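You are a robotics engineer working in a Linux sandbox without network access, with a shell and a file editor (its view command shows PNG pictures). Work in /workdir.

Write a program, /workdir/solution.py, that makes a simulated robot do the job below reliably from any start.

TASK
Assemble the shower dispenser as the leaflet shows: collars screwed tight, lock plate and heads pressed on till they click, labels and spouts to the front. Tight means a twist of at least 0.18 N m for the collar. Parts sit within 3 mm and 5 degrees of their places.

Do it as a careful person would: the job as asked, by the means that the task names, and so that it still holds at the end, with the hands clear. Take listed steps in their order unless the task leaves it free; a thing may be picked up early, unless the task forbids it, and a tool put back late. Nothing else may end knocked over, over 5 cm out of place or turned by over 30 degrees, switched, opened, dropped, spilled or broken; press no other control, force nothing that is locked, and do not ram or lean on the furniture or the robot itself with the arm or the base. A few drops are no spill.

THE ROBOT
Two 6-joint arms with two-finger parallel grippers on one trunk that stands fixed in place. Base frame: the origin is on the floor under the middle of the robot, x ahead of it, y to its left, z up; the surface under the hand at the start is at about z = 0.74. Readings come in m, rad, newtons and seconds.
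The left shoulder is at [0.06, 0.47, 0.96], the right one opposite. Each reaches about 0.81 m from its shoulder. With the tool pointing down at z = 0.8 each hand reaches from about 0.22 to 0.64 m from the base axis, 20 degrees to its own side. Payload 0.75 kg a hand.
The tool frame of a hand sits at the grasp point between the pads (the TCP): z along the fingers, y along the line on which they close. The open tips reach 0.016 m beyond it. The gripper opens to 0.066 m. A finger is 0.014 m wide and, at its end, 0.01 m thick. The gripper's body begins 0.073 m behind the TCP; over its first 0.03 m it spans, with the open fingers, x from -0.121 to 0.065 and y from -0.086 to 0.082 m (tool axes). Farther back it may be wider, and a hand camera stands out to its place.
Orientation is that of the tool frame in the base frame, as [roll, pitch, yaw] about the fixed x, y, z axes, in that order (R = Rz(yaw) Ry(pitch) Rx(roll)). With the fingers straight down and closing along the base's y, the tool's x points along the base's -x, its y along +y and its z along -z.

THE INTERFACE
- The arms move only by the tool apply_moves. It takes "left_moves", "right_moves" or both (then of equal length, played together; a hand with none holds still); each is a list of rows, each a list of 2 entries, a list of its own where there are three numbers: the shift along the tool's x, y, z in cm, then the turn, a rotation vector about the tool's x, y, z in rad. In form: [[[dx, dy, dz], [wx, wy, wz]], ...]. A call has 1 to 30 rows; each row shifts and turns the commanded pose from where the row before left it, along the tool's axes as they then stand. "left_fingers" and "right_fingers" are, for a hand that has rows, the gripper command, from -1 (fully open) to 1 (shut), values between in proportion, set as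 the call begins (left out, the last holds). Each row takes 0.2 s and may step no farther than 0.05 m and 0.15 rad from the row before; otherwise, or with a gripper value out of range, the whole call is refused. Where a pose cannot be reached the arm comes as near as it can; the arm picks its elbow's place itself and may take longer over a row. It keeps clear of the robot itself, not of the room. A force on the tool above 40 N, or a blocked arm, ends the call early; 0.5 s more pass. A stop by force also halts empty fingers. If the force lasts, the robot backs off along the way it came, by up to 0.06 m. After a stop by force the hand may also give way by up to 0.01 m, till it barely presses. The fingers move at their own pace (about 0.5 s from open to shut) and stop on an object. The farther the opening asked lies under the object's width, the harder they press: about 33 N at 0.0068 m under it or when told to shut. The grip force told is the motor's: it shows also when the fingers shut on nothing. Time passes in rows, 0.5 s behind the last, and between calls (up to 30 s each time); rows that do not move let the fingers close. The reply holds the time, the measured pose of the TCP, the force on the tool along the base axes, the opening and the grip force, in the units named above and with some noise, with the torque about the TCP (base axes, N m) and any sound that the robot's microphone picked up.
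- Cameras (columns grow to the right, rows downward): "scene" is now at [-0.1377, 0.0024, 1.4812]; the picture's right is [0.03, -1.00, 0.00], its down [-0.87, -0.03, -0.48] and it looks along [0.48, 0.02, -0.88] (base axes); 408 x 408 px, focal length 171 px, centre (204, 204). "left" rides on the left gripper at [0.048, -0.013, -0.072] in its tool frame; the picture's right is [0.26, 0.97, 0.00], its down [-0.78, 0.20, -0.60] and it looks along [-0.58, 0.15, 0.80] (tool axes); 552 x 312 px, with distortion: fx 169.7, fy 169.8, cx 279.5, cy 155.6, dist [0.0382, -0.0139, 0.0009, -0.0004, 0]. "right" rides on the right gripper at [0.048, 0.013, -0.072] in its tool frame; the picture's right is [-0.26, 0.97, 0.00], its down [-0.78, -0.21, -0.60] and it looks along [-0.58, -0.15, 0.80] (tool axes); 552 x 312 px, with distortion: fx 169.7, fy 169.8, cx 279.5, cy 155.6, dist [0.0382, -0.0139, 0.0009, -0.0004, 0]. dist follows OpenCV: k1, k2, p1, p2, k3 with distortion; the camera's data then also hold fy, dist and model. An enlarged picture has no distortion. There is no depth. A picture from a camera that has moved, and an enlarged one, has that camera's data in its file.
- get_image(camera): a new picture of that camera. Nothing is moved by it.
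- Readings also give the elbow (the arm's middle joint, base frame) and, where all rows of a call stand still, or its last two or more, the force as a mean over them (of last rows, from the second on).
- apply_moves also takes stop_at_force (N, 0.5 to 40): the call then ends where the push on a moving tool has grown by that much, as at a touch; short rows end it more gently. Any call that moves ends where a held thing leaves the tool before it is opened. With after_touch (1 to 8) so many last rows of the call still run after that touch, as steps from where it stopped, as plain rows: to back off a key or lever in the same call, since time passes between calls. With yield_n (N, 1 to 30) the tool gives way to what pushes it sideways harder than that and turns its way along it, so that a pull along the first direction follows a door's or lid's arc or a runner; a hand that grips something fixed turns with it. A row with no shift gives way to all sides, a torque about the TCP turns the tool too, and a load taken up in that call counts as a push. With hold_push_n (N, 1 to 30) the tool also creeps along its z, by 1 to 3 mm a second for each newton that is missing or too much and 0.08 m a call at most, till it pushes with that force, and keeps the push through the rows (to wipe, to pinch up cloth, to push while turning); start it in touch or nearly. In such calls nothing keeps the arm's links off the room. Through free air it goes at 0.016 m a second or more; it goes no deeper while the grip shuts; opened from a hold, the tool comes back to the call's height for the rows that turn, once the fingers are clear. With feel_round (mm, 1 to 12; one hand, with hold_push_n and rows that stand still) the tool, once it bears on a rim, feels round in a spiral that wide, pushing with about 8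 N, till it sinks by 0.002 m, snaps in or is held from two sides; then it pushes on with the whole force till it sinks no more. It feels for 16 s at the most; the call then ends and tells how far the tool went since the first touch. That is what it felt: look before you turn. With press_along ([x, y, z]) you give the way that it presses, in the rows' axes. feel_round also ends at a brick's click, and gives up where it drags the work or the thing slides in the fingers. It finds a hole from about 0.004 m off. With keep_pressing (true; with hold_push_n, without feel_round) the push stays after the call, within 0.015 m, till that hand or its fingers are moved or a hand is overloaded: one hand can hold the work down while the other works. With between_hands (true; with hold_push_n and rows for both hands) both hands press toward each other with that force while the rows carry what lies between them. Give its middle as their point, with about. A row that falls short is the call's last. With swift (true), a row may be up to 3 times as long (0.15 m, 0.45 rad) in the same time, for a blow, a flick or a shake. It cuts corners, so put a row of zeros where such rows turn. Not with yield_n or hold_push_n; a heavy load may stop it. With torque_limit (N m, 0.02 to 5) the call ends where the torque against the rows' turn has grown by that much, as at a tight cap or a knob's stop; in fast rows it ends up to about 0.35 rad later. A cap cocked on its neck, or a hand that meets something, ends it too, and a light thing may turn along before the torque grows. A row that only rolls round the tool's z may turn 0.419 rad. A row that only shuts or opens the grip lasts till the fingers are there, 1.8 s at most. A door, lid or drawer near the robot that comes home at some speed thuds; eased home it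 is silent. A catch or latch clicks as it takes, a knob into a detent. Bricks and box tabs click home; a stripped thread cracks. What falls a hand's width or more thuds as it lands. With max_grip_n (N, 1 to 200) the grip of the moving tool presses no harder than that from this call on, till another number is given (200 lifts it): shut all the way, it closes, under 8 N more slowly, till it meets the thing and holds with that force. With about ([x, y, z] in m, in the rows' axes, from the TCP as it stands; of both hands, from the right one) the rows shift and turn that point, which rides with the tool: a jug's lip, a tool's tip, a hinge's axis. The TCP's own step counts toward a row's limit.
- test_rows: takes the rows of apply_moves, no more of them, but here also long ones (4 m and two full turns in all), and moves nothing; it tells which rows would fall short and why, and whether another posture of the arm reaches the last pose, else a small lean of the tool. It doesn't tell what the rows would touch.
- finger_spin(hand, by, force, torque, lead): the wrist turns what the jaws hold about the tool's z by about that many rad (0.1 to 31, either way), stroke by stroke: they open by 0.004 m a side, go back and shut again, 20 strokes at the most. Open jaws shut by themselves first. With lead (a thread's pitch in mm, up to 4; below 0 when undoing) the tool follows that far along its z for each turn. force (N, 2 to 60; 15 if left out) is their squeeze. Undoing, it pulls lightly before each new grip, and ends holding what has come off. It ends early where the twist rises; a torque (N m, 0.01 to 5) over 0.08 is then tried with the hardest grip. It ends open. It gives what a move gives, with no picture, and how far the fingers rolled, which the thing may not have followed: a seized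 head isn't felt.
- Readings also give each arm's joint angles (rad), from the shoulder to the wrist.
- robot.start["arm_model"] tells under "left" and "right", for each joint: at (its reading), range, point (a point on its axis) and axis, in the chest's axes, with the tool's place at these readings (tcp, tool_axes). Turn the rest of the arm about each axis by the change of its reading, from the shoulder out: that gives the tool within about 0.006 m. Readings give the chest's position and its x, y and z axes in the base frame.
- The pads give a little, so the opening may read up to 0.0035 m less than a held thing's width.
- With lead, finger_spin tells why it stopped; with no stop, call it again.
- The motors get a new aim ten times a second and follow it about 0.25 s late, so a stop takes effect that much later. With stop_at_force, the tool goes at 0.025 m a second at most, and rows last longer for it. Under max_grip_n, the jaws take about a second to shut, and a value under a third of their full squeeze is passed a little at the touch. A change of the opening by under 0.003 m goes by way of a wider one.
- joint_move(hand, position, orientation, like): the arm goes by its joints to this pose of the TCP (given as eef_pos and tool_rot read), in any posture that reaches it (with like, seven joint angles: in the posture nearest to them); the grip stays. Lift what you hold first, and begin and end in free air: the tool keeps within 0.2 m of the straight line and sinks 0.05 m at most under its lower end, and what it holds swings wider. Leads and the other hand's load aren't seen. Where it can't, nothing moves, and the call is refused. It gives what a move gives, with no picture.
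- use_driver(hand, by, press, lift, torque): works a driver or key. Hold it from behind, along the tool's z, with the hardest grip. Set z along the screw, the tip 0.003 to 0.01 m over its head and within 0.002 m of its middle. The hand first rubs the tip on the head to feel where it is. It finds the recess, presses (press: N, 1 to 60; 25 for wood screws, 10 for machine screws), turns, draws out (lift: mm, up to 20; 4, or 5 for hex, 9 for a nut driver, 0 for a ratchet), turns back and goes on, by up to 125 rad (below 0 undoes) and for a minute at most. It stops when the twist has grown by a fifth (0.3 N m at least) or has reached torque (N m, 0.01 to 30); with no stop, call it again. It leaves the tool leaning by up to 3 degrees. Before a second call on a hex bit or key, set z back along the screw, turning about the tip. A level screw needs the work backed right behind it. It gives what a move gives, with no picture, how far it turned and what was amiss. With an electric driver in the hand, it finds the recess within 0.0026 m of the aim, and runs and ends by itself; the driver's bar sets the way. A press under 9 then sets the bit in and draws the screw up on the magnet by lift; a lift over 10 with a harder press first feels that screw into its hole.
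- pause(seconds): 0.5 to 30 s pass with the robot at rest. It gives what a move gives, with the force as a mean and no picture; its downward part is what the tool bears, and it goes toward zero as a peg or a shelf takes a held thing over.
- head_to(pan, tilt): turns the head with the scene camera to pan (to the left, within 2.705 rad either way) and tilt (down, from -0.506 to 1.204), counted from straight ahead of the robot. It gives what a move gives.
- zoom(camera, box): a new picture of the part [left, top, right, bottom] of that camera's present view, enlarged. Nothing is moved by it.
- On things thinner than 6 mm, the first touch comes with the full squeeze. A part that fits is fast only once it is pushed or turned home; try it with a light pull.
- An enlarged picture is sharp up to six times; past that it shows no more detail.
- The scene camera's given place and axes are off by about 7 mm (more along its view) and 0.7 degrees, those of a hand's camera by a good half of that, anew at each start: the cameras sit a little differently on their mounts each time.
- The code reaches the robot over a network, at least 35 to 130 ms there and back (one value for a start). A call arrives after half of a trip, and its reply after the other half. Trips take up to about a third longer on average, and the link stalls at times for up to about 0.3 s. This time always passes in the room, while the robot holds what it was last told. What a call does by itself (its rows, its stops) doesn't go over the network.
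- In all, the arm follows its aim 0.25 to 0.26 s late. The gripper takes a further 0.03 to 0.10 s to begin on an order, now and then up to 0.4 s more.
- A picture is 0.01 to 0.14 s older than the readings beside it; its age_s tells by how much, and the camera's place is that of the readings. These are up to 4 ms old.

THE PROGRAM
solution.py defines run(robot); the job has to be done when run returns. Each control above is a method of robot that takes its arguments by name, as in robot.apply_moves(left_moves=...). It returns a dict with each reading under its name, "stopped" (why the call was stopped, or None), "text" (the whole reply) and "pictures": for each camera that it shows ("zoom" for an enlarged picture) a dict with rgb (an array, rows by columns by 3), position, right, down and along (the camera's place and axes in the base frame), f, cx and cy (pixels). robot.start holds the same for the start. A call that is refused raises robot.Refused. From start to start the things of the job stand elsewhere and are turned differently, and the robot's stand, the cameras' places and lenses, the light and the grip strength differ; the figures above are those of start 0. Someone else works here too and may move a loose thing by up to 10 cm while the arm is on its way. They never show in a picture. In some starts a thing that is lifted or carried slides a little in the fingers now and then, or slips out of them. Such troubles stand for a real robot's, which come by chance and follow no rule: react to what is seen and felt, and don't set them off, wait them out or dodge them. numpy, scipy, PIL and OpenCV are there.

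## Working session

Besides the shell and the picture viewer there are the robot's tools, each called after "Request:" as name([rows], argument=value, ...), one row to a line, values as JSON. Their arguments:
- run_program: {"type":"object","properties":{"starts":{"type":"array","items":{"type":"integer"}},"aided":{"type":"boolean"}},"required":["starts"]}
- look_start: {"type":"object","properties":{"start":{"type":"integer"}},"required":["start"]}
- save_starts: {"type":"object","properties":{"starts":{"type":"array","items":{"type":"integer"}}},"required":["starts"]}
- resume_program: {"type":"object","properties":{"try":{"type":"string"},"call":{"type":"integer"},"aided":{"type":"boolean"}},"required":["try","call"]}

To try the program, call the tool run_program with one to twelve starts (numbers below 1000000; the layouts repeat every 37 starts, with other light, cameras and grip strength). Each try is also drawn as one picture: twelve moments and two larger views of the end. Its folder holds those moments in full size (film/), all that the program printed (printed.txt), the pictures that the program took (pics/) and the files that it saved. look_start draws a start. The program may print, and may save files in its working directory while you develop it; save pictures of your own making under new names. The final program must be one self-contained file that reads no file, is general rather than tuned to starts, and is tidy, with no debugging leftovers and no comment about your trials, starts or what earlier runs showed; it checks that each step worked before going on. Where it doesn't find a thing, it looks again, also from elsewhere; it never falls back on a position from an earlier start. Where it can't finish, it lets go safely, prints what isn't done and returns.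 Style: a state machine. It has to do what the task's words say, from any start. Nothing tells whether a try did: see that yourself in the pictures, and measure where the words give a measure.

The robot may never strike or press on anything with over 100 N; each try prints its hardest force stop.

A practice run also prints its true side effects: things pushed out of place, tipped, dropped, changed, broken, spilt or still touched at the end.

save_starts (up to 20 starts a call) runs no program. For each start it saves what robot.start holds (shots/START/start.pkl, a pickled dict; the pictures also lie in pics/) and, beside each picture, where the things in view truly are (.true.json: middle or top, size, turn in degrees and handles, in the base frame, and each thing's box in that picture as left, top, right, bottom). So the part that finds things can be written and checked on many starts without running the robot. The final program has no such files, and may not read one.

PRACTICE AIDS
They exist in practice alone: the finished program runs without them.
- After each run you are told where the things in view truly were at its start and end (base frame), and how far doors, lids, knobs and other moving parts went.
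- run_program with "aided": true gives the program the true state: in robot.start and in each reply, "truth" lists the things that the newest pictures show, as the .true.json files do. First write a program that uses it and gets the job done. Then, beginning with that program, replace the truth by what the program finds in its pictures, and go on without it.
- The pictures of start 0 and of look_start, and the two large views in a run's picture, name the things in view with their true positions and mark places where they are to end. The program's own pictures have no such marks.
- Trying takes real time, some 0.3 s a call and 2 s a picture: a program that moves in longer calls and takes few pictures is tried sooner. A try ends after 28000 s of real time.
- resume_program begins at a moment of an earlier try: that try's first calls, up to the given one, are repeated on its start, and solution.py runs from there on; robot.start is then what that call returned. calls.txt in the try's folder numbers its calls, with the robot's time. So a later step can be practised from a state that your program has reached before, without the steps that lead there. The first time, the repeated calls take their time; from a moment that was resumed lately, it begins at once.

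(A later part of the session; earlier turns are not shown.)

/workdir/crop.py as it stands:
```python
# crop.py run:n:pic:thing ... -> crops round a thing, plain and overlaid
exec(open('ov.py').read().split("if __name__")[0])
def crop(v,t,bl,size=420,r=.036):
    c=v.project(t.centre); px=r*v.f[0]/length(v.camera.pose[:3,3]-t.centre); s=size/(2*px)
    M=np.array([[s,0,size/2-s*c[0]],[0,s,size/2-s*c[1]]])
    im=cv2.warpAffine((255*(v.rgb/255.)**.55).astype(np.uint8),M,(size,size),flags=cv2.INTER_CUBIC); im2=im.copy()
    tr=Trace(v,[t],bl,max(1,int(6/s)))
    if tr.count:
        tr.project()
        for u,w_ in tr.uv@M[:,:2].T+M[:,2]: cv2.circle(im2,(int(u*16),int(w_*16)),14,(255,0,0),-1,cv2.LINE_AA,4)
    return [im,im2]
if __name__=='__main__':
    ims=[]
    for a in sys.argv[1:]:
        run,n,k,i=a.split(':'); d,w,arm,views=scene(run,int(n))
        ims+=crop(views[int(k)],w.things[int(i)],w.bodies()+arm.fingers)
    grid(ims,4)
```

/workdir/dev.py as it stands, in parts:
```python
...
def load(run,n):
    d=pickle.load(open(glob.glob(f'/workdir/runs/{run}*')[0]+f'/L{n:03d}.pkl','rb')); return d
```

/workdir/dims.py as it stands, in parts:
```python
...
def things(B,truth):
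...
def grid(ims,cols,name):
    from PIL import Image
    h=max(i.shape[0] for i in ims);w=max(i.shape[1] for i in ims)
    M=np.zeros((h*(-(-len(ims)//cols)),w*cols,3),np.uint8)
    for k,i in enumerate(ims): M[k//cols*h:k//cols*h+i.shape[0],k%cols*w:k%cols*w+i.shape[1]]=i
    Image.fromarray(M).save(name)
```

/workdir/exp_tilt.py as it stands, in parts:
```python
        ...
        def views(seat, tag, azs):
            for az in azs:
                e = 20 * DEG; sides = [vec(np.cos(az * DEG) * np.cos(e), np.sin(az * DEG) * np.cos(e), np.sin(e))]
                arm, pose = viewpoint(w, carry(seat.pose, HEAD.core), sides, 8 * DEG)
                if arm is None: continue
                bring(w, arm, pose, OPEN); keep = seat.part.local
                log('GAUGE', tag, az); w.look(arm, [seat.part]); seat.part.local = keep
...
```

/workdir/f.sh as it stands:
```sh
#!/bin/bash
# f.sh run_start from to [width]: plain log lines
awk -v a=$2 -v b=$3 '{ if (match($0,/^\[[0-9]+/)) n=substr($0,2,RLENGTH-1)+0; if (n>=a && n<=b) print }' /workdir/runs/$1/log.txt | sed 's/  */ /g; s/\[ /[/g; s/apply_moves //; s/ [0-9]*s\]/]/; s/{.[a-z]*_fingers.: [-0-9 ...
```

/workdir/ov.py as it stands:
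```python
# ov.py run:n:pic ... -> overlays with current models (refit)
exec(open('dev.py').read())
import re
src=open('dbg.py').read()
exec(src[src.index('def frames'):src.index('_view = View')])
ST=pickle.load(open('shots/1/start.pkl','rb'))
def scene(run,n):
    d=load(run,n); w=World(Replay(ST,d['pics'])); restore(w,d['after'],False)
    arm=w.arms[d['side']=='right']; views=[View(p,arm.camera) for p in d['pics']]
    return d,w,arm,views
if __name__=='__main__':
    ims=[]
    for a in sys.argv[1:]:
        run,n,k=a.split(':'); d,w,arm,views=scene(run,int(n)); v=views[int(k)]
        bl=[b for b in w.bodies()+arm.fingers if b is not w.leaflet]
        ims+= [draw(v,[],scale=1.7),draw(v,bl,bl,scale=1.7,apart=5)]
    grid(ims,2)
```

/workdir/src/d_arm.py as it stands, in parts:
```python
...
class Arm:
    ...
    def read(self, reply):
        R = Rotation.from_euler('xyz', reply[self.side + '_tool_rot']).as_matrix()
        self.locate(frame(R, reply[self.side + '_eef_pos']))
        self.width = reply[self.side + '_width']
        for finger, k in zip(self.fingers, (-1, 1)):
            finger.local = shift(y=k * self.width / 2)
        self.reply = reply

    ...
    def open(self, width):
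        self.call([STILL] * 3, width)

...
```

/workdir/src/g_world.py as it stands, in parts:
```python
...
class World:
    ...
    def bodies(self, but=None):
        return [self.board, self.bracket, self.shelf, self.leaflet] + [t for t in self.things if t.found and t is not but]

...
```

View /workdir/v/a.png

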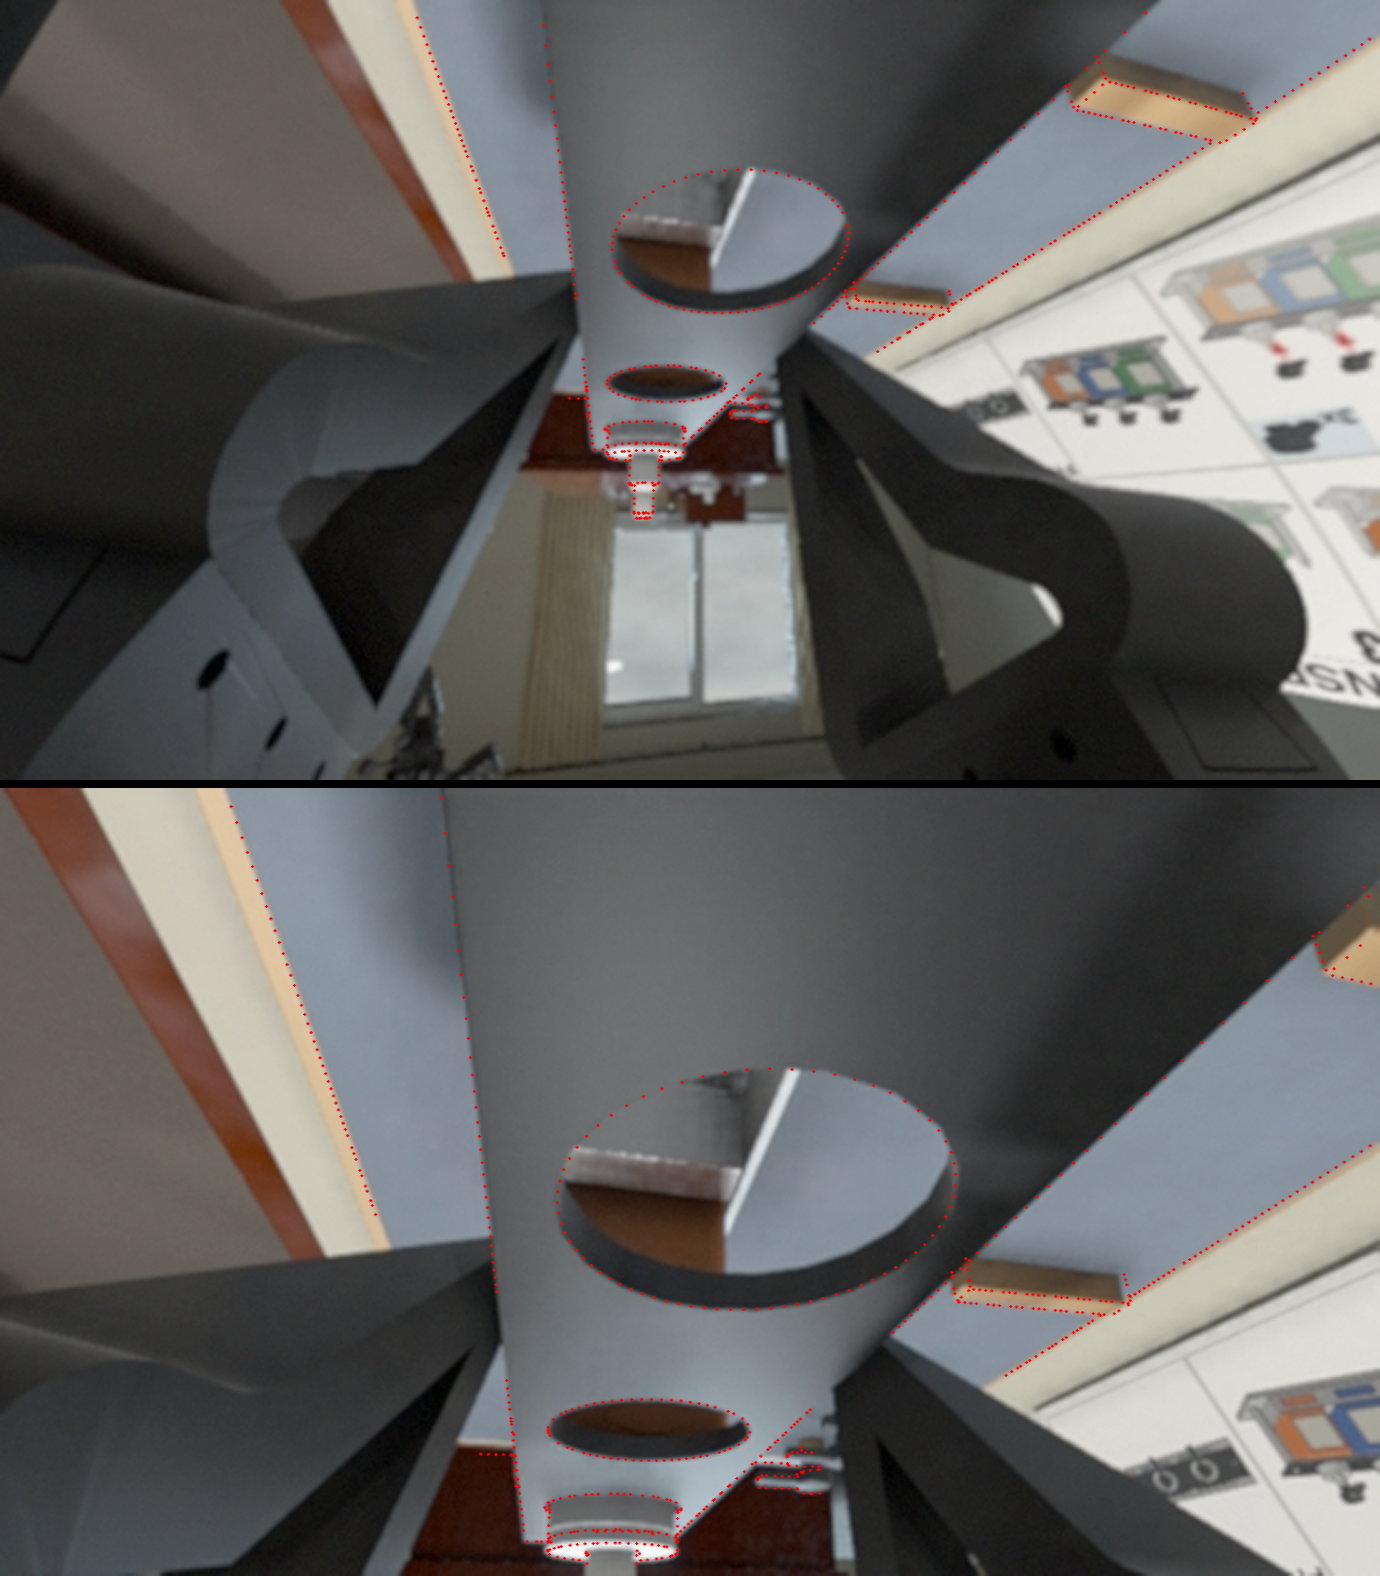

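Request:
run_program(starts=[125,117,130,111], aided=true)

```text
start 125: the program ran to its end; ended at 2054 s after 1575 calls; force stops 16, the hardest at 42 N; side effects: shower board is still touched; shower head is still touched; picture: runs/031_start125/film.png
truly, at the start (base frame, m): shampoo bottle middle [0.525, 0.389, 0.803], turned 111.0 degrees; pump middle [0.615, 0.39, 0.816], turned -90.0 degrees; conditioner bottle middle [0.551, 0.268, 0.803], turned -147.0 degrees; pump middle [0.615, 0.33, 0.816], turned -90.0 degrees; body wash bottle middle [0.368, 0.465, 0.803], turned 118.0 degrees; pump middle [0.615, 0.27, 0.816], turned -90.0 degrees; collar middle [0.44, -0.105, 0.758], turned -90.0 degrees; pump head middle [0.591, -0.125, 0.772], turned -90.0 degrees; collar middle [0.44, -0.165, 0.758], turned -90.0 degrees; pump head middle [0.591, -0.185, 0.772], turned -90.0 degrees; collar middle [0.44, -0.225, 0.758], turned -90.0 degrees; pump head middle [0.591, -0.245, 0.772], turned -90.0 degrees; lock plate middle [0.61, 0.06, 0.766], turned -90.0 degrees; yellow cloth middle [0.519, 0.615, 0.746]; dispenser bracket middle [0.445, 0.09, 0.806], turned -90.0 degrees; dispenser parts board middle [0.515, 0.09, 0.792], turned -90.0 degrees
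truly, at the end (base frame, m): shampoo bottle middle [0.435, 0.152, 0.811], turned -94.0 degrees; conditioner bottle middle [0.431, 0.089, 0.811], turned -93.0 degrees; body wash bottle middle [0.427, 0.025, 0.811], turned -93.0 degrees; collar middle [0.427, 0.025, 0.862], turned 4.0 degrees; pump head middle [0.421, 0.012, 0.897], turned -21.0 degrees; collar middle [0.431, 0.089, 0.862], turned 155.0 degrees; pump head middle [0.582, -0.175, 0.821], turned -80.0 degrees; collar middle [0.435, 0.152, 0.862], turned -104.0 degrees; lock plate middle [0.431, 0.089, 0.854], turned -93.0 degrees; dispenser parts board middle [0.512, 0.09, 0.792], turned -90.0 degrees; leaflet middle [0.833, 0.03, 0.873], turned -92.0 degrees; dispenser bracket middle [0.431, 0.089, 0.806], turned -93.0 degrees
Trouble: the head has not stayed in its place.
Trouble: the head does not go into its place.
Trouble: the right camera does not show the board and the bracket where they were.
Trouble: the right arm was stopped on its way.
Trouble: the right arm was stopped on its way.
Trouble: the right arm was stopped on its way.
Trouble: the right arm was stopped on its way.
Trouble: the right arm was stopped on its way.
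Trouble: the right arm was stopped on its way.
Trouble: the right arm was stopped on its way.
Trouble: the right arm was stopped on its way.
Trouble: the right arm was stopped on its way.
Trouble: the right arm was stopped on its way.
Trouble: the right arm was stopped on its way.
Trouble: the right arm was stopped on its way.
Trouble: the right arm was stopped on its way.
Trouble: the right arm was stopped on its way.
Trouble: the right arm was stopped on its way.
Not done: head on the pump in the green bottle, head on the pump in the blue bottle, head on the pump in the orange bottle.

start 117: the program ran to its end; ended at 1548 s after 1167 calls; force stops 0; side effects: none; picture: runs/031_start117/film.png
truly, at the start (base frame, m): shampoo bottle middle [0.501, 0.301, 0.803], turned 143.0 degrees; pump middle [0.565, 0.39, 0.816], turned -90.0 degrees; conditioner bottle middle [0.479, -0.029, 0.803], turned 81.0 degrees; pump middle [0.565, 0.33, 0.816], turned -90.0 degrees; body wash bottle middle [0.668, 0.258, 0.777], turned -178.0 degrees; pump middle [0.565, 0.27, 0.816], turned -90.0 degrees; collar middle [0.378, -0.106, 0.758], turned -176.0 degrees; pump head middle [0.541, -0.125, 0.772], turned -90.0 degrees; collar middle [0.372, -0.163, 0.758], turned 120.0 degrees; pump head middle [0.541, -0.185, 0.772], turned -90.0 degrees; collar middle [0.39, -0.225, 0.758], turned -90.0 degrees; pump head middle [0.541, -0.245, 0.772], turned -90.0 degrees; lock plate middle [0.56, 0.06, 0.766], turned -90.0 degrees; dispenser bracket middle [0.395, 0.09, 0.806], turned -90.0 degrees; dispenser parts board middle [0.465, 0.09, 0.792], turned -90.0 degrees
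truly, at the end (base frame, m): shampoo bottle middle [0.397, 0.152, 0.811], turned -90.0 degrees; pump middle [0.395, 0.025, 0.836], turned 39.0 degrees; conditioner bottle middle [0.396, 0.089, 0.811], turned -91.0 degrees; body wash bottle middle [0.396, 0.025, 0.811], turned -90.0 degrees; collar middle [0.396, 0.089, 0.862], turned -112.0 degrees; pump head middle [0.381, 0.025, 0.896], turned -90.0 degrees; collar middle [0.396, 0.025, 0.862], turned -172.0 degrees; pump head middle [0.382, 0.088, 0.896], turned -89.0 degrees; collar middle [0.397, 0.152, 0.862], turned 172.0 degrees; pump head middle [0.383, 0.153, 0.896], turned -89.0 degrees; lock plate middle [0.396, 0.089, 0.854], turned -90.0 degrees
The dispenser is assembled.

start 130: the program ran to its end; ended at 1222 s after 959 calls; force stops 0; side effects: none; picture: runs/031_start130/film.png
truly, at the start (base frame, m): shampoo bottle middle [0.494, 0.174, 0.803], turned 161.0 degrees; pump middle [0.565, 0.29, 0.816], turned -90.0 degrees; conditioner bottle middle [0.486, -0.16, 0.803], turned -136.0 degrees; pump middle [0.565, 0.23, 0.816], turned -90.0 degrees; body wash bottle middle [0.659, 0.252, 0.793], turned -119.0 degrees; pump middle [0.565, 0.17, 0.816], turned -90.0 degrees; collar middle [0.39, -0.205, 0.758], turned -90.0 degrees; pump head middle [0.541, -0.225, 0.772], turned -90.0 degrees; collar middle [0.39, -0.265, 0.758], turned -90.0 degrees; pump head middle [0.541, -0.285, 0.772], turned -90.0 degrees; collar middle [0.39, -0.325, 0.758], turned -90.0 degrees; pump head middle [0.541, -0.345, 0.772], turned -90.0 degrees; lock plate middle [0.56, -0.04, 0.766], turned -90.0 degrees; dispenser bracket middle [0.395, -0.01, 0.806], turned -90.0 degrees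; dispenser parts board middle [0.465, -0.01, 0.792], turned -90.0 degrees; yellow cloth middle [0.469, 0.515, 0.746]
truly, at the end (base frame, m): shampoo bottle middle [0.397, 0.054, 0.811], turned -90.0 degrees; pump middle [0.397, -0.011, 0.836], turned 0.0 degrees; conditioner bottle middle [0.397, -0.01, 0.811], turned -90.0 degrees; body wash bottle middle [0.397, -0.074, 0.811], turned -90.0 degrees; collar middle [0.397, 0.054, 0.862], turned 4.0 degrees; pump head middle [0.383, -0.073, 0.896], turned -91.0 degrees; collar middle [0.397, -0.01, 0.862], turned -73.0 degrees; pump head middle [0.383, -0.011, 0.896], turned -90.0 degrees; collar middle [0.397, -0.074, 0.862], turned 52.0 degrees; pump head middle [0.384, 0.054, 0.896], turned -91.0 degrees; lock plate middle [0.397, -0.01, 0.854], turned -90.0 degrees
The dispenser is assembled.

start 111: the program ran to its end; ended at 1216 s after 969 calls; force stops 0; side effects: none; picture: runs/031_start111/film.png
truly, at the start (base frame, m): shampoo bottle middle [0.586, 0.184, 0.765], turned -156.0 degrees; pump middle [0.465, 0.29, 0.816], turned -90.0 degrees; conditioner bottle middle [0.334, 0.373, 0.803], turned 80.0 degrees; pump middle [0.465, 0.23, 0.816], turned -90.0 degrees; body wash bottle middle [0.249, 0.365, 0.803], turned 38.0 degrees; pump middle [0.465, 0.17, 0.816], turned -90.0 degrees; collar middle [0.29, -0.205, 0.758], turned -90.0 degrees; pump head middle [0.478, -0.24, 0.758], turned 104.0 degrees; collar middle [0.29, -0.265, 0.758], turned -90.0 degrees; pump head middle [0.441, -0.285, 0.772], turned -90.0 degrees; collar middle [0.29, -0.325, 0.758], turned -90.0 degrees; pump head middle [0.441, -0.345, 0.772], turned -90.0 degrees; lock plate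 middle [0.46, -0.04, 0.766], turned -90.0 degrees; dispenser parts board middle [0.365, -0.01, 0.792], turned -90.0 degrees; dispenser bracket middle [0.295, -0.01, 0.806], turned -90.0 degrees; leaflet middle [0.708, 0.022, 0.873], turned -98.0 degrees
truly, at the end (base frame, m): shampoo bottle middle [0.295, 0.055, 0.811], turned -90.0 degrees; pump middle [0.295, 0.056, 0.836], turned -27.0 degrees; conditioner bottle middle [0.296, -0.009, 0.811], turned -90.0 degrees; pump middle [0.296, -0.074, 0.836], turned 15.0 degrees; body wash bottle middle [0.296, -0.073, 0.811], turned -90.0 degrees; pump middle [0.296, -0.009, 0.836], turned 59.0 degrees; collar middle [0.296, -0.009, 0.862], turned 154.0 degrees; pump head middle [0.281, 0.056, 0.896], turned -91.0 degrees; collar middle [0.296, -0.073, 0.862], turned -130.0 degrees; pump head middle [0.282, -0.009, 0.896], turned -91.0 degrees; collar middle [0.295, 0.055, 0.862], turned -101.0 degrees; pump head middle [0.282, -0.074, 0.896], turned -90.0 degrees; lock plate middle [0.296, -0.009, 0.854], turned 90.0 degrees; yellow cloth middle [0.369, 0.515, 0.746]
Trouble: the left camera does not show the board and the bracket where they were.
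The dispenser is assembled.
```

```bash
cd /workdir; for s in 117 130 111; do grep "head cr" runs/031_start$s/log.txt | tail -9 | sed 's/  */ /g; s/\[ /[/g' | cut -c1-130; tail -1 runs/031_start$s/log.txt; done; grep "STATE\|TROUBLE\|MOVE" runs/031_start125/log.txt | sed 's/  */ /g; s/\[ /[/g' | awk '/head/{f=1} f' | cut -c1-170 | head -50
```

```text
[1110 1488s] head cr 0.78 c[-12.1 63.1 145.8] yaw 1.5 lean 0.4 TRUE c[-11. 62. 146.] yaw 1.0 tilt 0 err [-1.1 1.1 -0.2] 
[1114 1491s] head cr 0.75 c[-12.2 62.8 145.9] yaw 1.3 lean 1.6 TRUE c[-11. 62. 146.] yaw 1.0 tilt 0 err [-1.2 0.8 -0.1] 
[1127 1502s] head cr 0.78 c[-12.6 62.9 146. ] yaw 1.8 lean 2.2 TRUE c[-12. 63. 146.] yaw 1.0 tilt 0 err [-0.6 -0.1 -0. ] 
[1130 1505s] head cr 0.75 c[-13.9 -2.4 145.4] yaw 2.0 lean 0.7 TRUE c[-13. -2. 145.] yaw 1.0 tilt 5 err [-0.9 -0.4 0.4] 
[1133 1507s] head cr 0.60 c[-13.8 -2.6 146. ] yaw 1.9 lean 0.4 TRUE c[-13. -2. 145.] yaw 1.0 tilt 5 err [-0.8 -0.6 1. ] 
[1145 1519s] head cr 0.81 c[-13.6 -2.4 145.8] yaw 1.6 lean 0.4 TRUE c[-13. -2. 146.] yaw 1.0 tilt 0 err [-0.6 -0.4 -0.2] 
[1149 1524s] head cr 0.84 c[-14.1 -64.7 146. ] yaw 0.2 lean 1.5 TRUE c[-13. -65. 146.] yaw 0.0 tilt 1 err [-1.1 0.3 -0. ] 
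[1152 1527s] head cr 0.81 c[-13.8 -64.9 146.2] yaw 0.1 lean 2.9 TRUE c[-13. -65. 146.] yaw 0.0 tilt 1 err [-0.8 0.1 0.2] 
[1164 1539s] head cr 0.83 c[-13.7 -64.9 145.7] yaw 0.1 lean 4.3 TRUE c[-14. -65. 146.] yaw 0.0 tilt 0 err [0.3 0.1 -0.3] 
[1167 1548s] END real 2564 cpu 259
[895 1145s] head cr 0.89 c[-11.3 63.7 145.9] yaw -0.6 lean 1.5 TRUE c[-11. 64. 146.] yaw -1.0 tilt 2 err [-0.3 -0.3 -0.1] 
[900 1149s] head cr 0.78 c[-11.2 63.6 145.9] yaw -1.4 lean 2.4 TRUE c[-11. 64. 146.] yaw -1.0 tilt 2 err [-0.2 -0.4 -0.1] 
[912 1161s] head cr 0.79 c[-11.1 63.4 145.8] yaw -1.1 lean 4.6 TRUE c[-11. 64. 146.] yaw 0.0 tilt 0 err [-0.1 -0.6 -0.2] 
[920 1178s] head cr 0.84 c[-11.8 0. 145.3] yaw -0.8 lean 3.4 TRUE c[-11. 0. 146.] yaw 0.0 tilt 3 err [-0.8 0. -0.7] 
[925 1182s] head cr 0.78 c[-11.8 -0.2 145.8] yaw -0.7 lean 2.0 TRUE c[-11. 0. 146.] yaw 0.0 tilt 3 err [-0.8 -0.2 -0.2] 
[938 1194s] head cr 0.78 c[-12.6 -0.6 146.3] yaw -0.1 lean 1.4 TRUE c[-12. -1. 146.] yaw 0.0 tilt 3 err [-0.6 0.4 0.3] 
[941 1198s] head cr 0.87 c[-11.6 -62.5 146.9] yaw -1.6 lean 3.1 TRUE c[-11. -63. 148.] yaw -1.0 tilt 5 err [-0.6 0.5 -1.1] 
[944 1201s] head cr 0.81 c[-11.8 -62.4 147.2] yaw -1.2 lean 4.5 TRUE c[-11. -63. 148.] yaw -1.0 tilt 5 err [-0.8 0.6 -0.8] 
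[956 1213s] head cr 0.83 c[-12.6 -62.8 146.1] yaw -1.8 lean 3.8 TRUE c[-12. -63. 146.] yaw -1.0 tilt 0 err [-0.6 0.2 0.1] 
[959 1222s] END real 2132 cpu 162
[902 1135s] head cr 0.78 c[-14.8 66.8 146.4] yaw -1.4 lean 3.6 TRUE c[-14. 66. 146.] yaw -1.0 tilt 2 err [-0.8 0.8 0.4] 
[907 1140s] head cr 0.75 c[-14.7 66.1 147. ] yaw -0.6 lean 5.0 TRUE c[-14. 66. 146.] yaw -1.0 tilt 2 err [-0.7 0.1 1. ] 
[920 1152s] head cr 0.77 c[-15.2 66.1 146.9] yaw -0.1 lean 6.4 TRUE c[-14. 66. 146.] yaw -1.0 tilt 0 err [-1.2 0.1 0.9] 
[925 1161s] head cr 0.83 c[-12.8 1.3 146.4] yaw -0.3 lean 1.9 TRUE c[-12. 1. 146.] yaw -1.0 tilt 3 err [-0.8 0.3 0.4] 
[928 1163s] head cr 0.76 c[-12.2 0.9 144.8] yaw 0.5 lean 6.9 TRUE c[-12. 1. 146.] yaw -1.0 tilt 3 err [-0.2 -0.1 -1.2] 
[940 1175s] head cr 0.78 c[-12. 1.1 144.1] yaw 0.5 lean 8.9 TRUE c[-12. 1. 146.] yaw -1.0 tilt 0 err [-0. 0.1 -1.9] 
[948 1192s] head cr 0.86 c[-12.4 -63.7 147. ] yaw 0.4 lean 2.6 TRUE c[-12. -63. 147.] yaw 0.0 tilt 3 err [-0.4 -0.7 -0. ] 
[954 1197s] head cr 0.73 c[-12.4 -63.4 146.9] yaw 0.9 lean 3.7 TRUE c[-12. -63. 147.] yaw 0.0 tilt 3 err [-0.4 -0.4 -0.1] 
[966 1208s] head cr 0.81 c[-13. -63.8 146.5] yaw -0.0 lean 2.9 TRUE c[-13. -64. 146.] yaw 0.0 tilt 0 err [0. 0.2 0.5] 
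[969 1216s] END real 2140 cpu 191
[837 1071s] MOVE cost 1.03 right head head on the pump in the orange bottle from [157. -216.8 33.1] z [0.5 0.1 -0.9] x [0.8 0.2 0.5] to [-1.8 -66.1 156.7] z [0.5 0.1 -0.9
[864 1111s] STATE carry head
[900 1141s] STATE put_in head
[916 1157s] STATE check head
[918 1157s] TROUBLE Trouble('the head has not stayed in its place') 
[918 1157s] STATE recover head
[918 1157s] STATE survey head
[929 1170s] STATE search head
[934 1186s] STATE search head
[937 1192s] STATE search head
[940 1198s] STATE search head
[943 1203s] STATE inspect head
[944 1208s] STATE check head
[948 1208s] STATE survey head
[957 1215s] STATE take 
[957 1215s] MOVE cost 1.21 right head head on the pump in the orange bottle from [156.2 -275.5 33.1] z [0.5 -0. -0.9] x [0.9 -0. 0.5] to [-1.3 -66.1 156.6] z [0.5 -0. -0.
[971 1241s] STATE carry head
[1028 1287s] STATE put_in head
[1118 1434s] TROUBLE Trouble('the head does not go into its place') 
[1118 1434s] STATE recover head
[1119 1435s] STATE survey head
[1130 1446s] STATE carry head
[1180 1493s] STATE put_in head
[1347 1700s] TROUBLE Trouble('the right camera does not show the board and the bracket where they were') 
[1347 1700s] STATE recover head
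[1348 1703s] STATE survey head
[1361 1713s] STATE carry head
[1365 1733s] TROUBLE Trouble('the right arm was stopped on its way') 
[1365 1733s] STATE recover head
[1366 1734s] STATE survey head
[1377 1745s] STATE carry head
[1381 1757s] TROUBLE Trouble('the right arm was stopped on its way') 
[1381 1757s] STATE recover head
[1382 1759s] STATE survey head
[1393 1769s] STATE carry head
[1397 1781s] TROUBLE Trouble('the right arm was stopped on its way') 
[1397 1781s] STATE recover head
[1398 1783s] STATE survey head
[1409 1793s] STATE carry head
[1413 1806s] TROUBLE Trouble('the right arm was stopped on its way') 
[1413 1806s] STATE recover head
[1414 1808s] STATE survey head
[1425 1817s] STATE carry head
[1429 1830s] TROUBLE Trouble('the right arm was stopped on its way') 
[1429 1830s] STATE recover head
[1430 1831s] STATE survey head
[1441 1841s] STATE carry head
[1445 1854s] TROUBLE Trouble('the right arm was stopped on its way') 
[1445 1854s] STATE recover head
[1446 1856s] STATE survey head
```

```bash
cd /workdir && ./f.sh 031_start125 837 918 170 | grep -v "^\[[0-9]*\] [lr] [0-9]* F"
```

```text
[837] LOOK 108 left tool [3.7 -1.5 164.1] moved [0.8 0.1 0.4 -0. -0. -0.1] board 0.77 363 br [1.4 -0.8 -0.4]
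[837] plate cr 0.74 c[1.9 -0.7 103.6] yaw 0.2 lean 0.3 TRUE c[2. -2. 104.] yaw 0.0 tilt 0 err [-0.1 1.3 -0.4] 
[837] MISFIT lock plate True [0.4 0.1 0.5]
[837] STATE take 
[837] MOVE cost 1.03 right head head on the pump in the orange bottle from [157. -216.8 33.1] z [0.5 0.1 -0.9] x [0.8 0.2 0.5] to [-1.8 -66.1 156.7] z [0.5 0.1 -0.9] x [0
[840] arrived left [0.5 0. 4.1 0.4 0.8 -0. ]
[844] arrived right [-4.4 -3.5 -2.4 0.3 0.3 -0.2]
[846] LOOK 109 right tool [140.1 -218.3 75.8] moved [0.6 0.3 1.4 -0.2 -0.4 -0. ] board 0.92 276 br [1.7 -0.7 -0.4]
[846] head cr 0.81 c[145.8 -214.9 22.5] yaw 0.0 lean 0.1 TRUE c[147. -216. 22.] yaw 0.0 tilt 0 err [-1.2 1.1 0.5] 
[848] settle True [-5.7 -2.7 -3.5 0.6 0.7 0.3] -> [0.5 1.5 1.9 0.3 -0.3 -0.3]
[849] glide True [15.5 5.1 -24.9 0.3 -0.3 -0.3] -> [1.2 -2.1 0.3 -0.2 -0. 0.2]
[851] LOOK 110 right tool [149.2 -215.6 45.7] moved [0.9 -0.3 0.5 -0.1 -0.1 -0. ] board 0.92 245 br [1.7 -0.7 -0.4]
[851] head cr 0.72 c[145.7 -214.9 22.4] yaw -0.1 lean 0.1 TRUE c[147. -216. 22.] yaw 0.0 tilt 0 err [-1.3 1.1 0.4] 
[859] settle False [0.2 -1.8 -0.3 -0.1 0.1 0.1] -> [1.6 -1. 2.7 0.1 -0.4 0. ]
[860] glide True [8.4 0.7 -9.4 0.1 -0.4 0. ] -> [1.2 1.5 1.2 0.2 -0.2 0.1]
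[862] settle True [1.2 1.5 1.2 0.2 -0.2 0.1] -> [-0.7 0.8 -0.8 -0.1 0.1 0.3]
[863] r 4 {'max_grip_n': 200, 'right_fingers': 1.0} F [16.5 12.7 -1.7] M 0.01 w 23.3 g 33 
[864] glide True [0. 0. 30. 0. 0. 0.] -> [-1.3 0.1 -1.8 -0.1 0.3 -0.1]
[864] STATE carry head
[866] arrived right [-1.4 0.4 0.1 0.2 0.4 -0.2]
[868] LOOK 111 right tool [-0.6 -66.1 199.8] moved [-0. 0.4 -0.7 -0.3 -0.1 -0.1] board 0.72 402 br [0.7 -0.4 -0.3]
[868] head cr 0.64 c[-11.7 -65.6 185.1] yaw 0.7 lean 4.9 TRUE c[-10. -67. 188.] yaw 0.0 tilt 1 err [-1.7 1.4 -2.9] inhand [-11.5 -0.2 23.4 33.1 0.1 -46.8]
[868] pump cr 0.00 c[0.5 -63.4 86.3] yaw -77.2 lean 0.1 TRUE c[2. -66. 86.] yaw -77.0 tilt 0 err [-1.5 2.6 0.3] 
[871] settle True [-0.7 2.3 4. 1.8 -4.5 -1.1] -> [0.7 -0.3 -0.6 0. -0.2 -0.3]
[873] RELOCATED head [-2.8 0.1 1.2 -2. -1.1 -1.4]
[873] LOOK 112 right tool [-3.2 -64.4 204.3] moved [0.7 -0.2 0.2 -0.2 -0. -0. ] board 0.73 468 br [0.9 -0.5 -0.3]
[873] head cr 0.73 c[-14.9 -63.5 186.7] yaw -0.1 lean 4.7 TRUE c[-12. -65. 191.] yaw -1.0 tilt 5 err [-2.9 1.5 -4.3] inhand [-14.7 0.2 24.2 35.1 -3.5 -45.2]
[873] pump cr 0.00 c[1.1 -64.3 86.2] yaw -77.2 lean 0.3 TRUE c[2. -66. 86.] yaw -77.0 tilt 0 err [-0.9 1.7 0.2] 
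[878] settle True [2.5 -0.2 1.6 4.3 -1.9 -0.3] -> [-0.4 0.5 0.9 0.1 0. -0.2]
[880] LOOK 113 right tool [-0.8 -67.3 204.3] moved [0.4 -0.2 -0.5 -0.3 -0.1 -0.2] board 0.72 475 br [1. -0.1 -0.3]
[880] head cr 0.89 c[-11.8 -65.3 186.4] yaw -0.4 lean 0.9 TRUE c[-9. -67. 191.] yaw -1.0 tilt 9 err [-2.8 1.7 -4.6] inhand [-14.6 0.4 24.2 34.9 -3.9 -45.3]
[880] pump cr 0.00 c[1.4 -64.3 86.2] yaw -77.2 lean 0.5 TRUE c[2. -66. 86.] yaw -77.0 tilt 0 err [-0.6 1.7 0.2] 
[881] glide True [-0.5 0.4 -22.6 0.8 0.4 0.1] -> [1.1 -1.7 0.3 -0. -0.1 0.1]
[883] LOOK 114 right tool [-2. -65.5 180.7] moved [0.4 -0.3 -0.7 -0.1 -0. -0.1] board 0.74 421 br [1.2 -0.4 -0.3]
[883] head cr 0.88 c[-13.1 -63.2 162.8] yaw -0.5 lean 0.2 TRUE c[-10. -65. 168.] yaw -1.0 tilt 9 err [-3.1 1.8 -5.2] inhand [-14.6 0.4 24.2 34.8 -4. -45.3]
[883] pump cr 0.00 c[2. -64.8 86.2] yaw -77.5 lean 0.6 TRUE c[2. -66. 86.] yaw -77.0 tilt 0 err [0. 1.2 0.2] 
[891] settle False [1.3 -2. 1.1 0.2 0.1 0.2] -> [0.4 0.2 1.6 0.4 -0. -0.2]
[893] LOOK 115 right tool [-0.6 -68.2 180.4] moved [0.5 -0.6 0.2 -0.1 -0.1 -0. ] board 0.73 433 br [1.1 -0.5 -0.3]
[893] head cr 0.86 c[-11.6 -66.1 162.5] yaw -0.1 lean 0.6 TRUE c[-9. -68. 167.] yaw -1.0 tilt 9 err [-2.6 1.9 -4.5] inhand [-14.5 0.5 24.2 34.8 -4.2 -45.3]
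[893] pump cr 0.00 c[2.1 -64.8 86.2] yaw -77.3 lean 0.5 TRUE c[2. -66. 86.] yaw -77.0 tilt 0 err [0.1 1.2 0.2] 
[900] settle True [-0. 1. 1.4 0.6 0.1 -0.2] -> [-0.4 0.2 0.1 0.2 0.1 -0.1]
[900] STATE put_in head
[901] glide True [-0.4 0.1 -8. 0.2 0.1 -0.1] -> [-0.9 0.3 -2.3 -0.1 0.2 0.2]
[902] glide True [-0.9 0.3 -6. -0.1 0.2 0.2] -> [-1.2 -0.3 -1.5 -0.1 0.1 0.3]
[903] glide True [-1.2 -0.3 -6. -0.1 0.1 0.3] -> [-2. -1.1 -2.9 -0.2 0.3 0.1]
[904] glide True [-2. -1.1 -5.1 -0.2 0.3 0.1] -> [-2.1 -1.2 -5. -0.3 0.3 0.1]
[906] LOOK 116 right tool [2.2 -67. 168.5] moved [0.7 -0.7 0.2 -0.1 -0. -0. ] board 0.75 433 br [1.2 -0.6 -0.4]
[906] head cr 0.90 c[-8.7 -64.6 150.7] yaw -0.4 lean 0.4 TRUE c[-6. -66. 156.] yaw -1.0 tilt 10 err [-2.7 1.4 -5.3] inhand [-14.5 0.5 24.2 34.7 -4.2 -45.4]
[906] pump cr 0.00 c[2.2 -64.8 86.2] yaw -77.0 lean 0.5 TRUE c[2. -66. 86.] yaw -77.0 tilt 0 err [0.2 1.2 0.2] 
[907] press [-0.2 -0.3 -0.6 0.2 0.3 -0.3] F [-6.5 -10.8 6.6] clicks 0
[908] press [-0.2 0. -1. -0.2 0.2 -0.1] F [0.5 0.2 13.3] clicks 0
[909] press [0.8 -0. -2. -0. 0.3 -0.3] F [-0.9 -1.3 16.3] clicks 0
[910] press [0.8 -1.3 -2.7 0.1 0.3 -0.7] F [0.7 -1.4 19.6] clicks 0
[911] press [2.1 -2.7 -5.7 -0.4 0.6 -1. ] F [-2.1 -7.5 19.8] clicks 0
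[912] press [1.9 -2.7 -5.9 -0.1 0.7 -1.2] F [5.6 4.4 25.7] clicks 0
[913] press [1.9 -2.1 -6.5 0.1 0.6 -1.1] F [10.5 15.5 33. ] clicks 0
[916] glide True [-26.1 -8.1 35.7 0. 0. 0. ] -> [-1. -1.5 -0.9 0.2 0. -0.2]
[916] STATE check head
[918] LOOK 117 right tool [-22.1 -77. 198. ] moved [0.1 -0.3 -0. -0.1 -0.1 -0. ] board 0.74 451 br [1.4 -0.5 -0.3]
[918] head cr 0.41 c[-5.7 -66.8 148.7] yaw -1.3 lean 1.2 TRUE c[-4. -70. 161.] yaw 0.0 tilt 35 err [-1.7 3.2 -12.3] 
[918] TROUBLE Trouble('the head has not stayed in its place') 
[918] STATE recover head
[918] STATE survey head
```

```bash
cd /workdir && python - <<'E'
import pickle
for n in (110,111,112,113):
    d=pickle.load(open('runs/031_start125/L%03d.pkl'%n,'rb')); print(n,d['focus'],d['before']['things'][d['focus'][0]][4][:3].round(4).tolist())
E
python crop.py 031_start125:110:1:10 031_start125:111:1:10 031_start125:112:1:10 031_start125:113:1:10
```

```text
110 [11] [[1.0, -0.0008, 0.0001, 0.1597], [0.0008, 1.0, -0.0021, -0.2149], [-0.0001, 0.0021, 1.0, 0.0123]]
111 [11, 6] [[0.8399, 0.2066, 0.5018, -0.0082], [0.2373, -0.9714, 0.0028, -0.0001], [0.4881, 0.1167, -0.865, 0.0218]]
112 [11, 6] [[0.7965, 0.1789, 0.5775, -0.0115], [0.2184, -0.9759, 0.0011, -0.0002], [0.5638, 0.1252, -0.8164, 0.0234]]
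113 [11, 6] [[0.7791, 0.1366, 0.6119, -0.0147], [0.2183, -0.974, -0.0606, 0.0002], [0.5877, 0.1808, -0.7886, 0.0242]]
```

View /workdir/v/a.png

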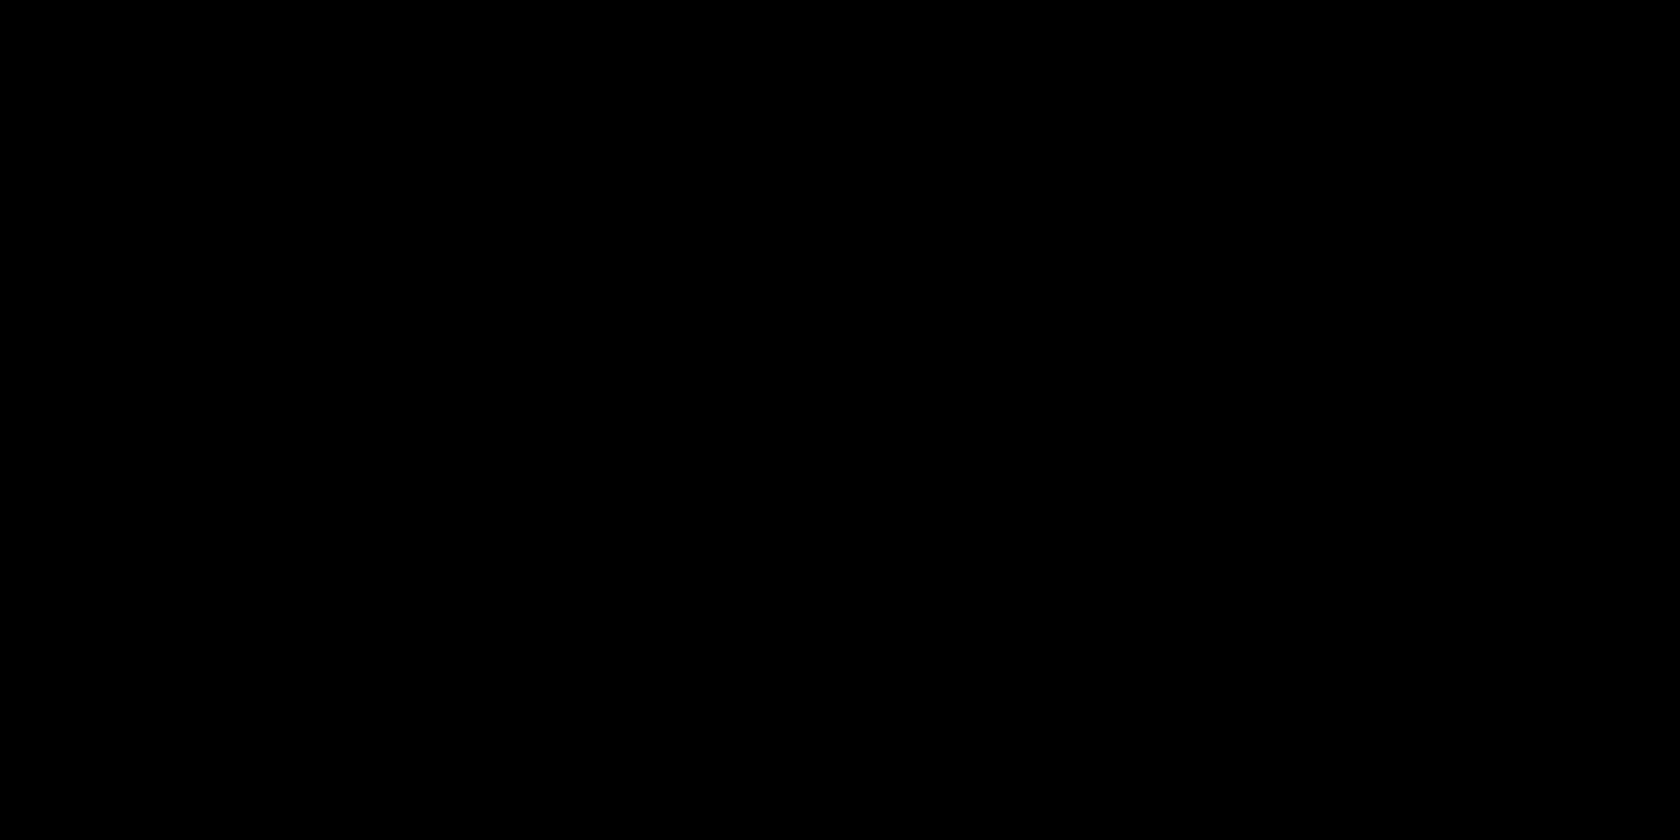

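```bash
cd /workdir && cat > t27.py <<'E'
# t27.py run:n ... crops of the focus thing: plain, before, after
exec(open('crop.py').read().rsplit("if __name__",1)[0])
ims=[]
for a in sys.argv[1:]:
    run,n=a.split(':'); d,w,arm,views=scene(run,int(n)); t=w.things[d['focus'][0]]; bl=w.bodies()+arm.fingers
    after=t.local; c=crop(views[-1],t,bl,520,.03)
    t.local=d['before']['things'][d['focus'][0]][4]; 
    cc=t.centre; 
    ims+=[c[0],crop(views[-1],t,bl,520,.03)[1],c[1]]
grid(ims,3)
E
python t27.py 031_start125:111 031_start125:112 031_start125:113
```

```text
(no output)
```

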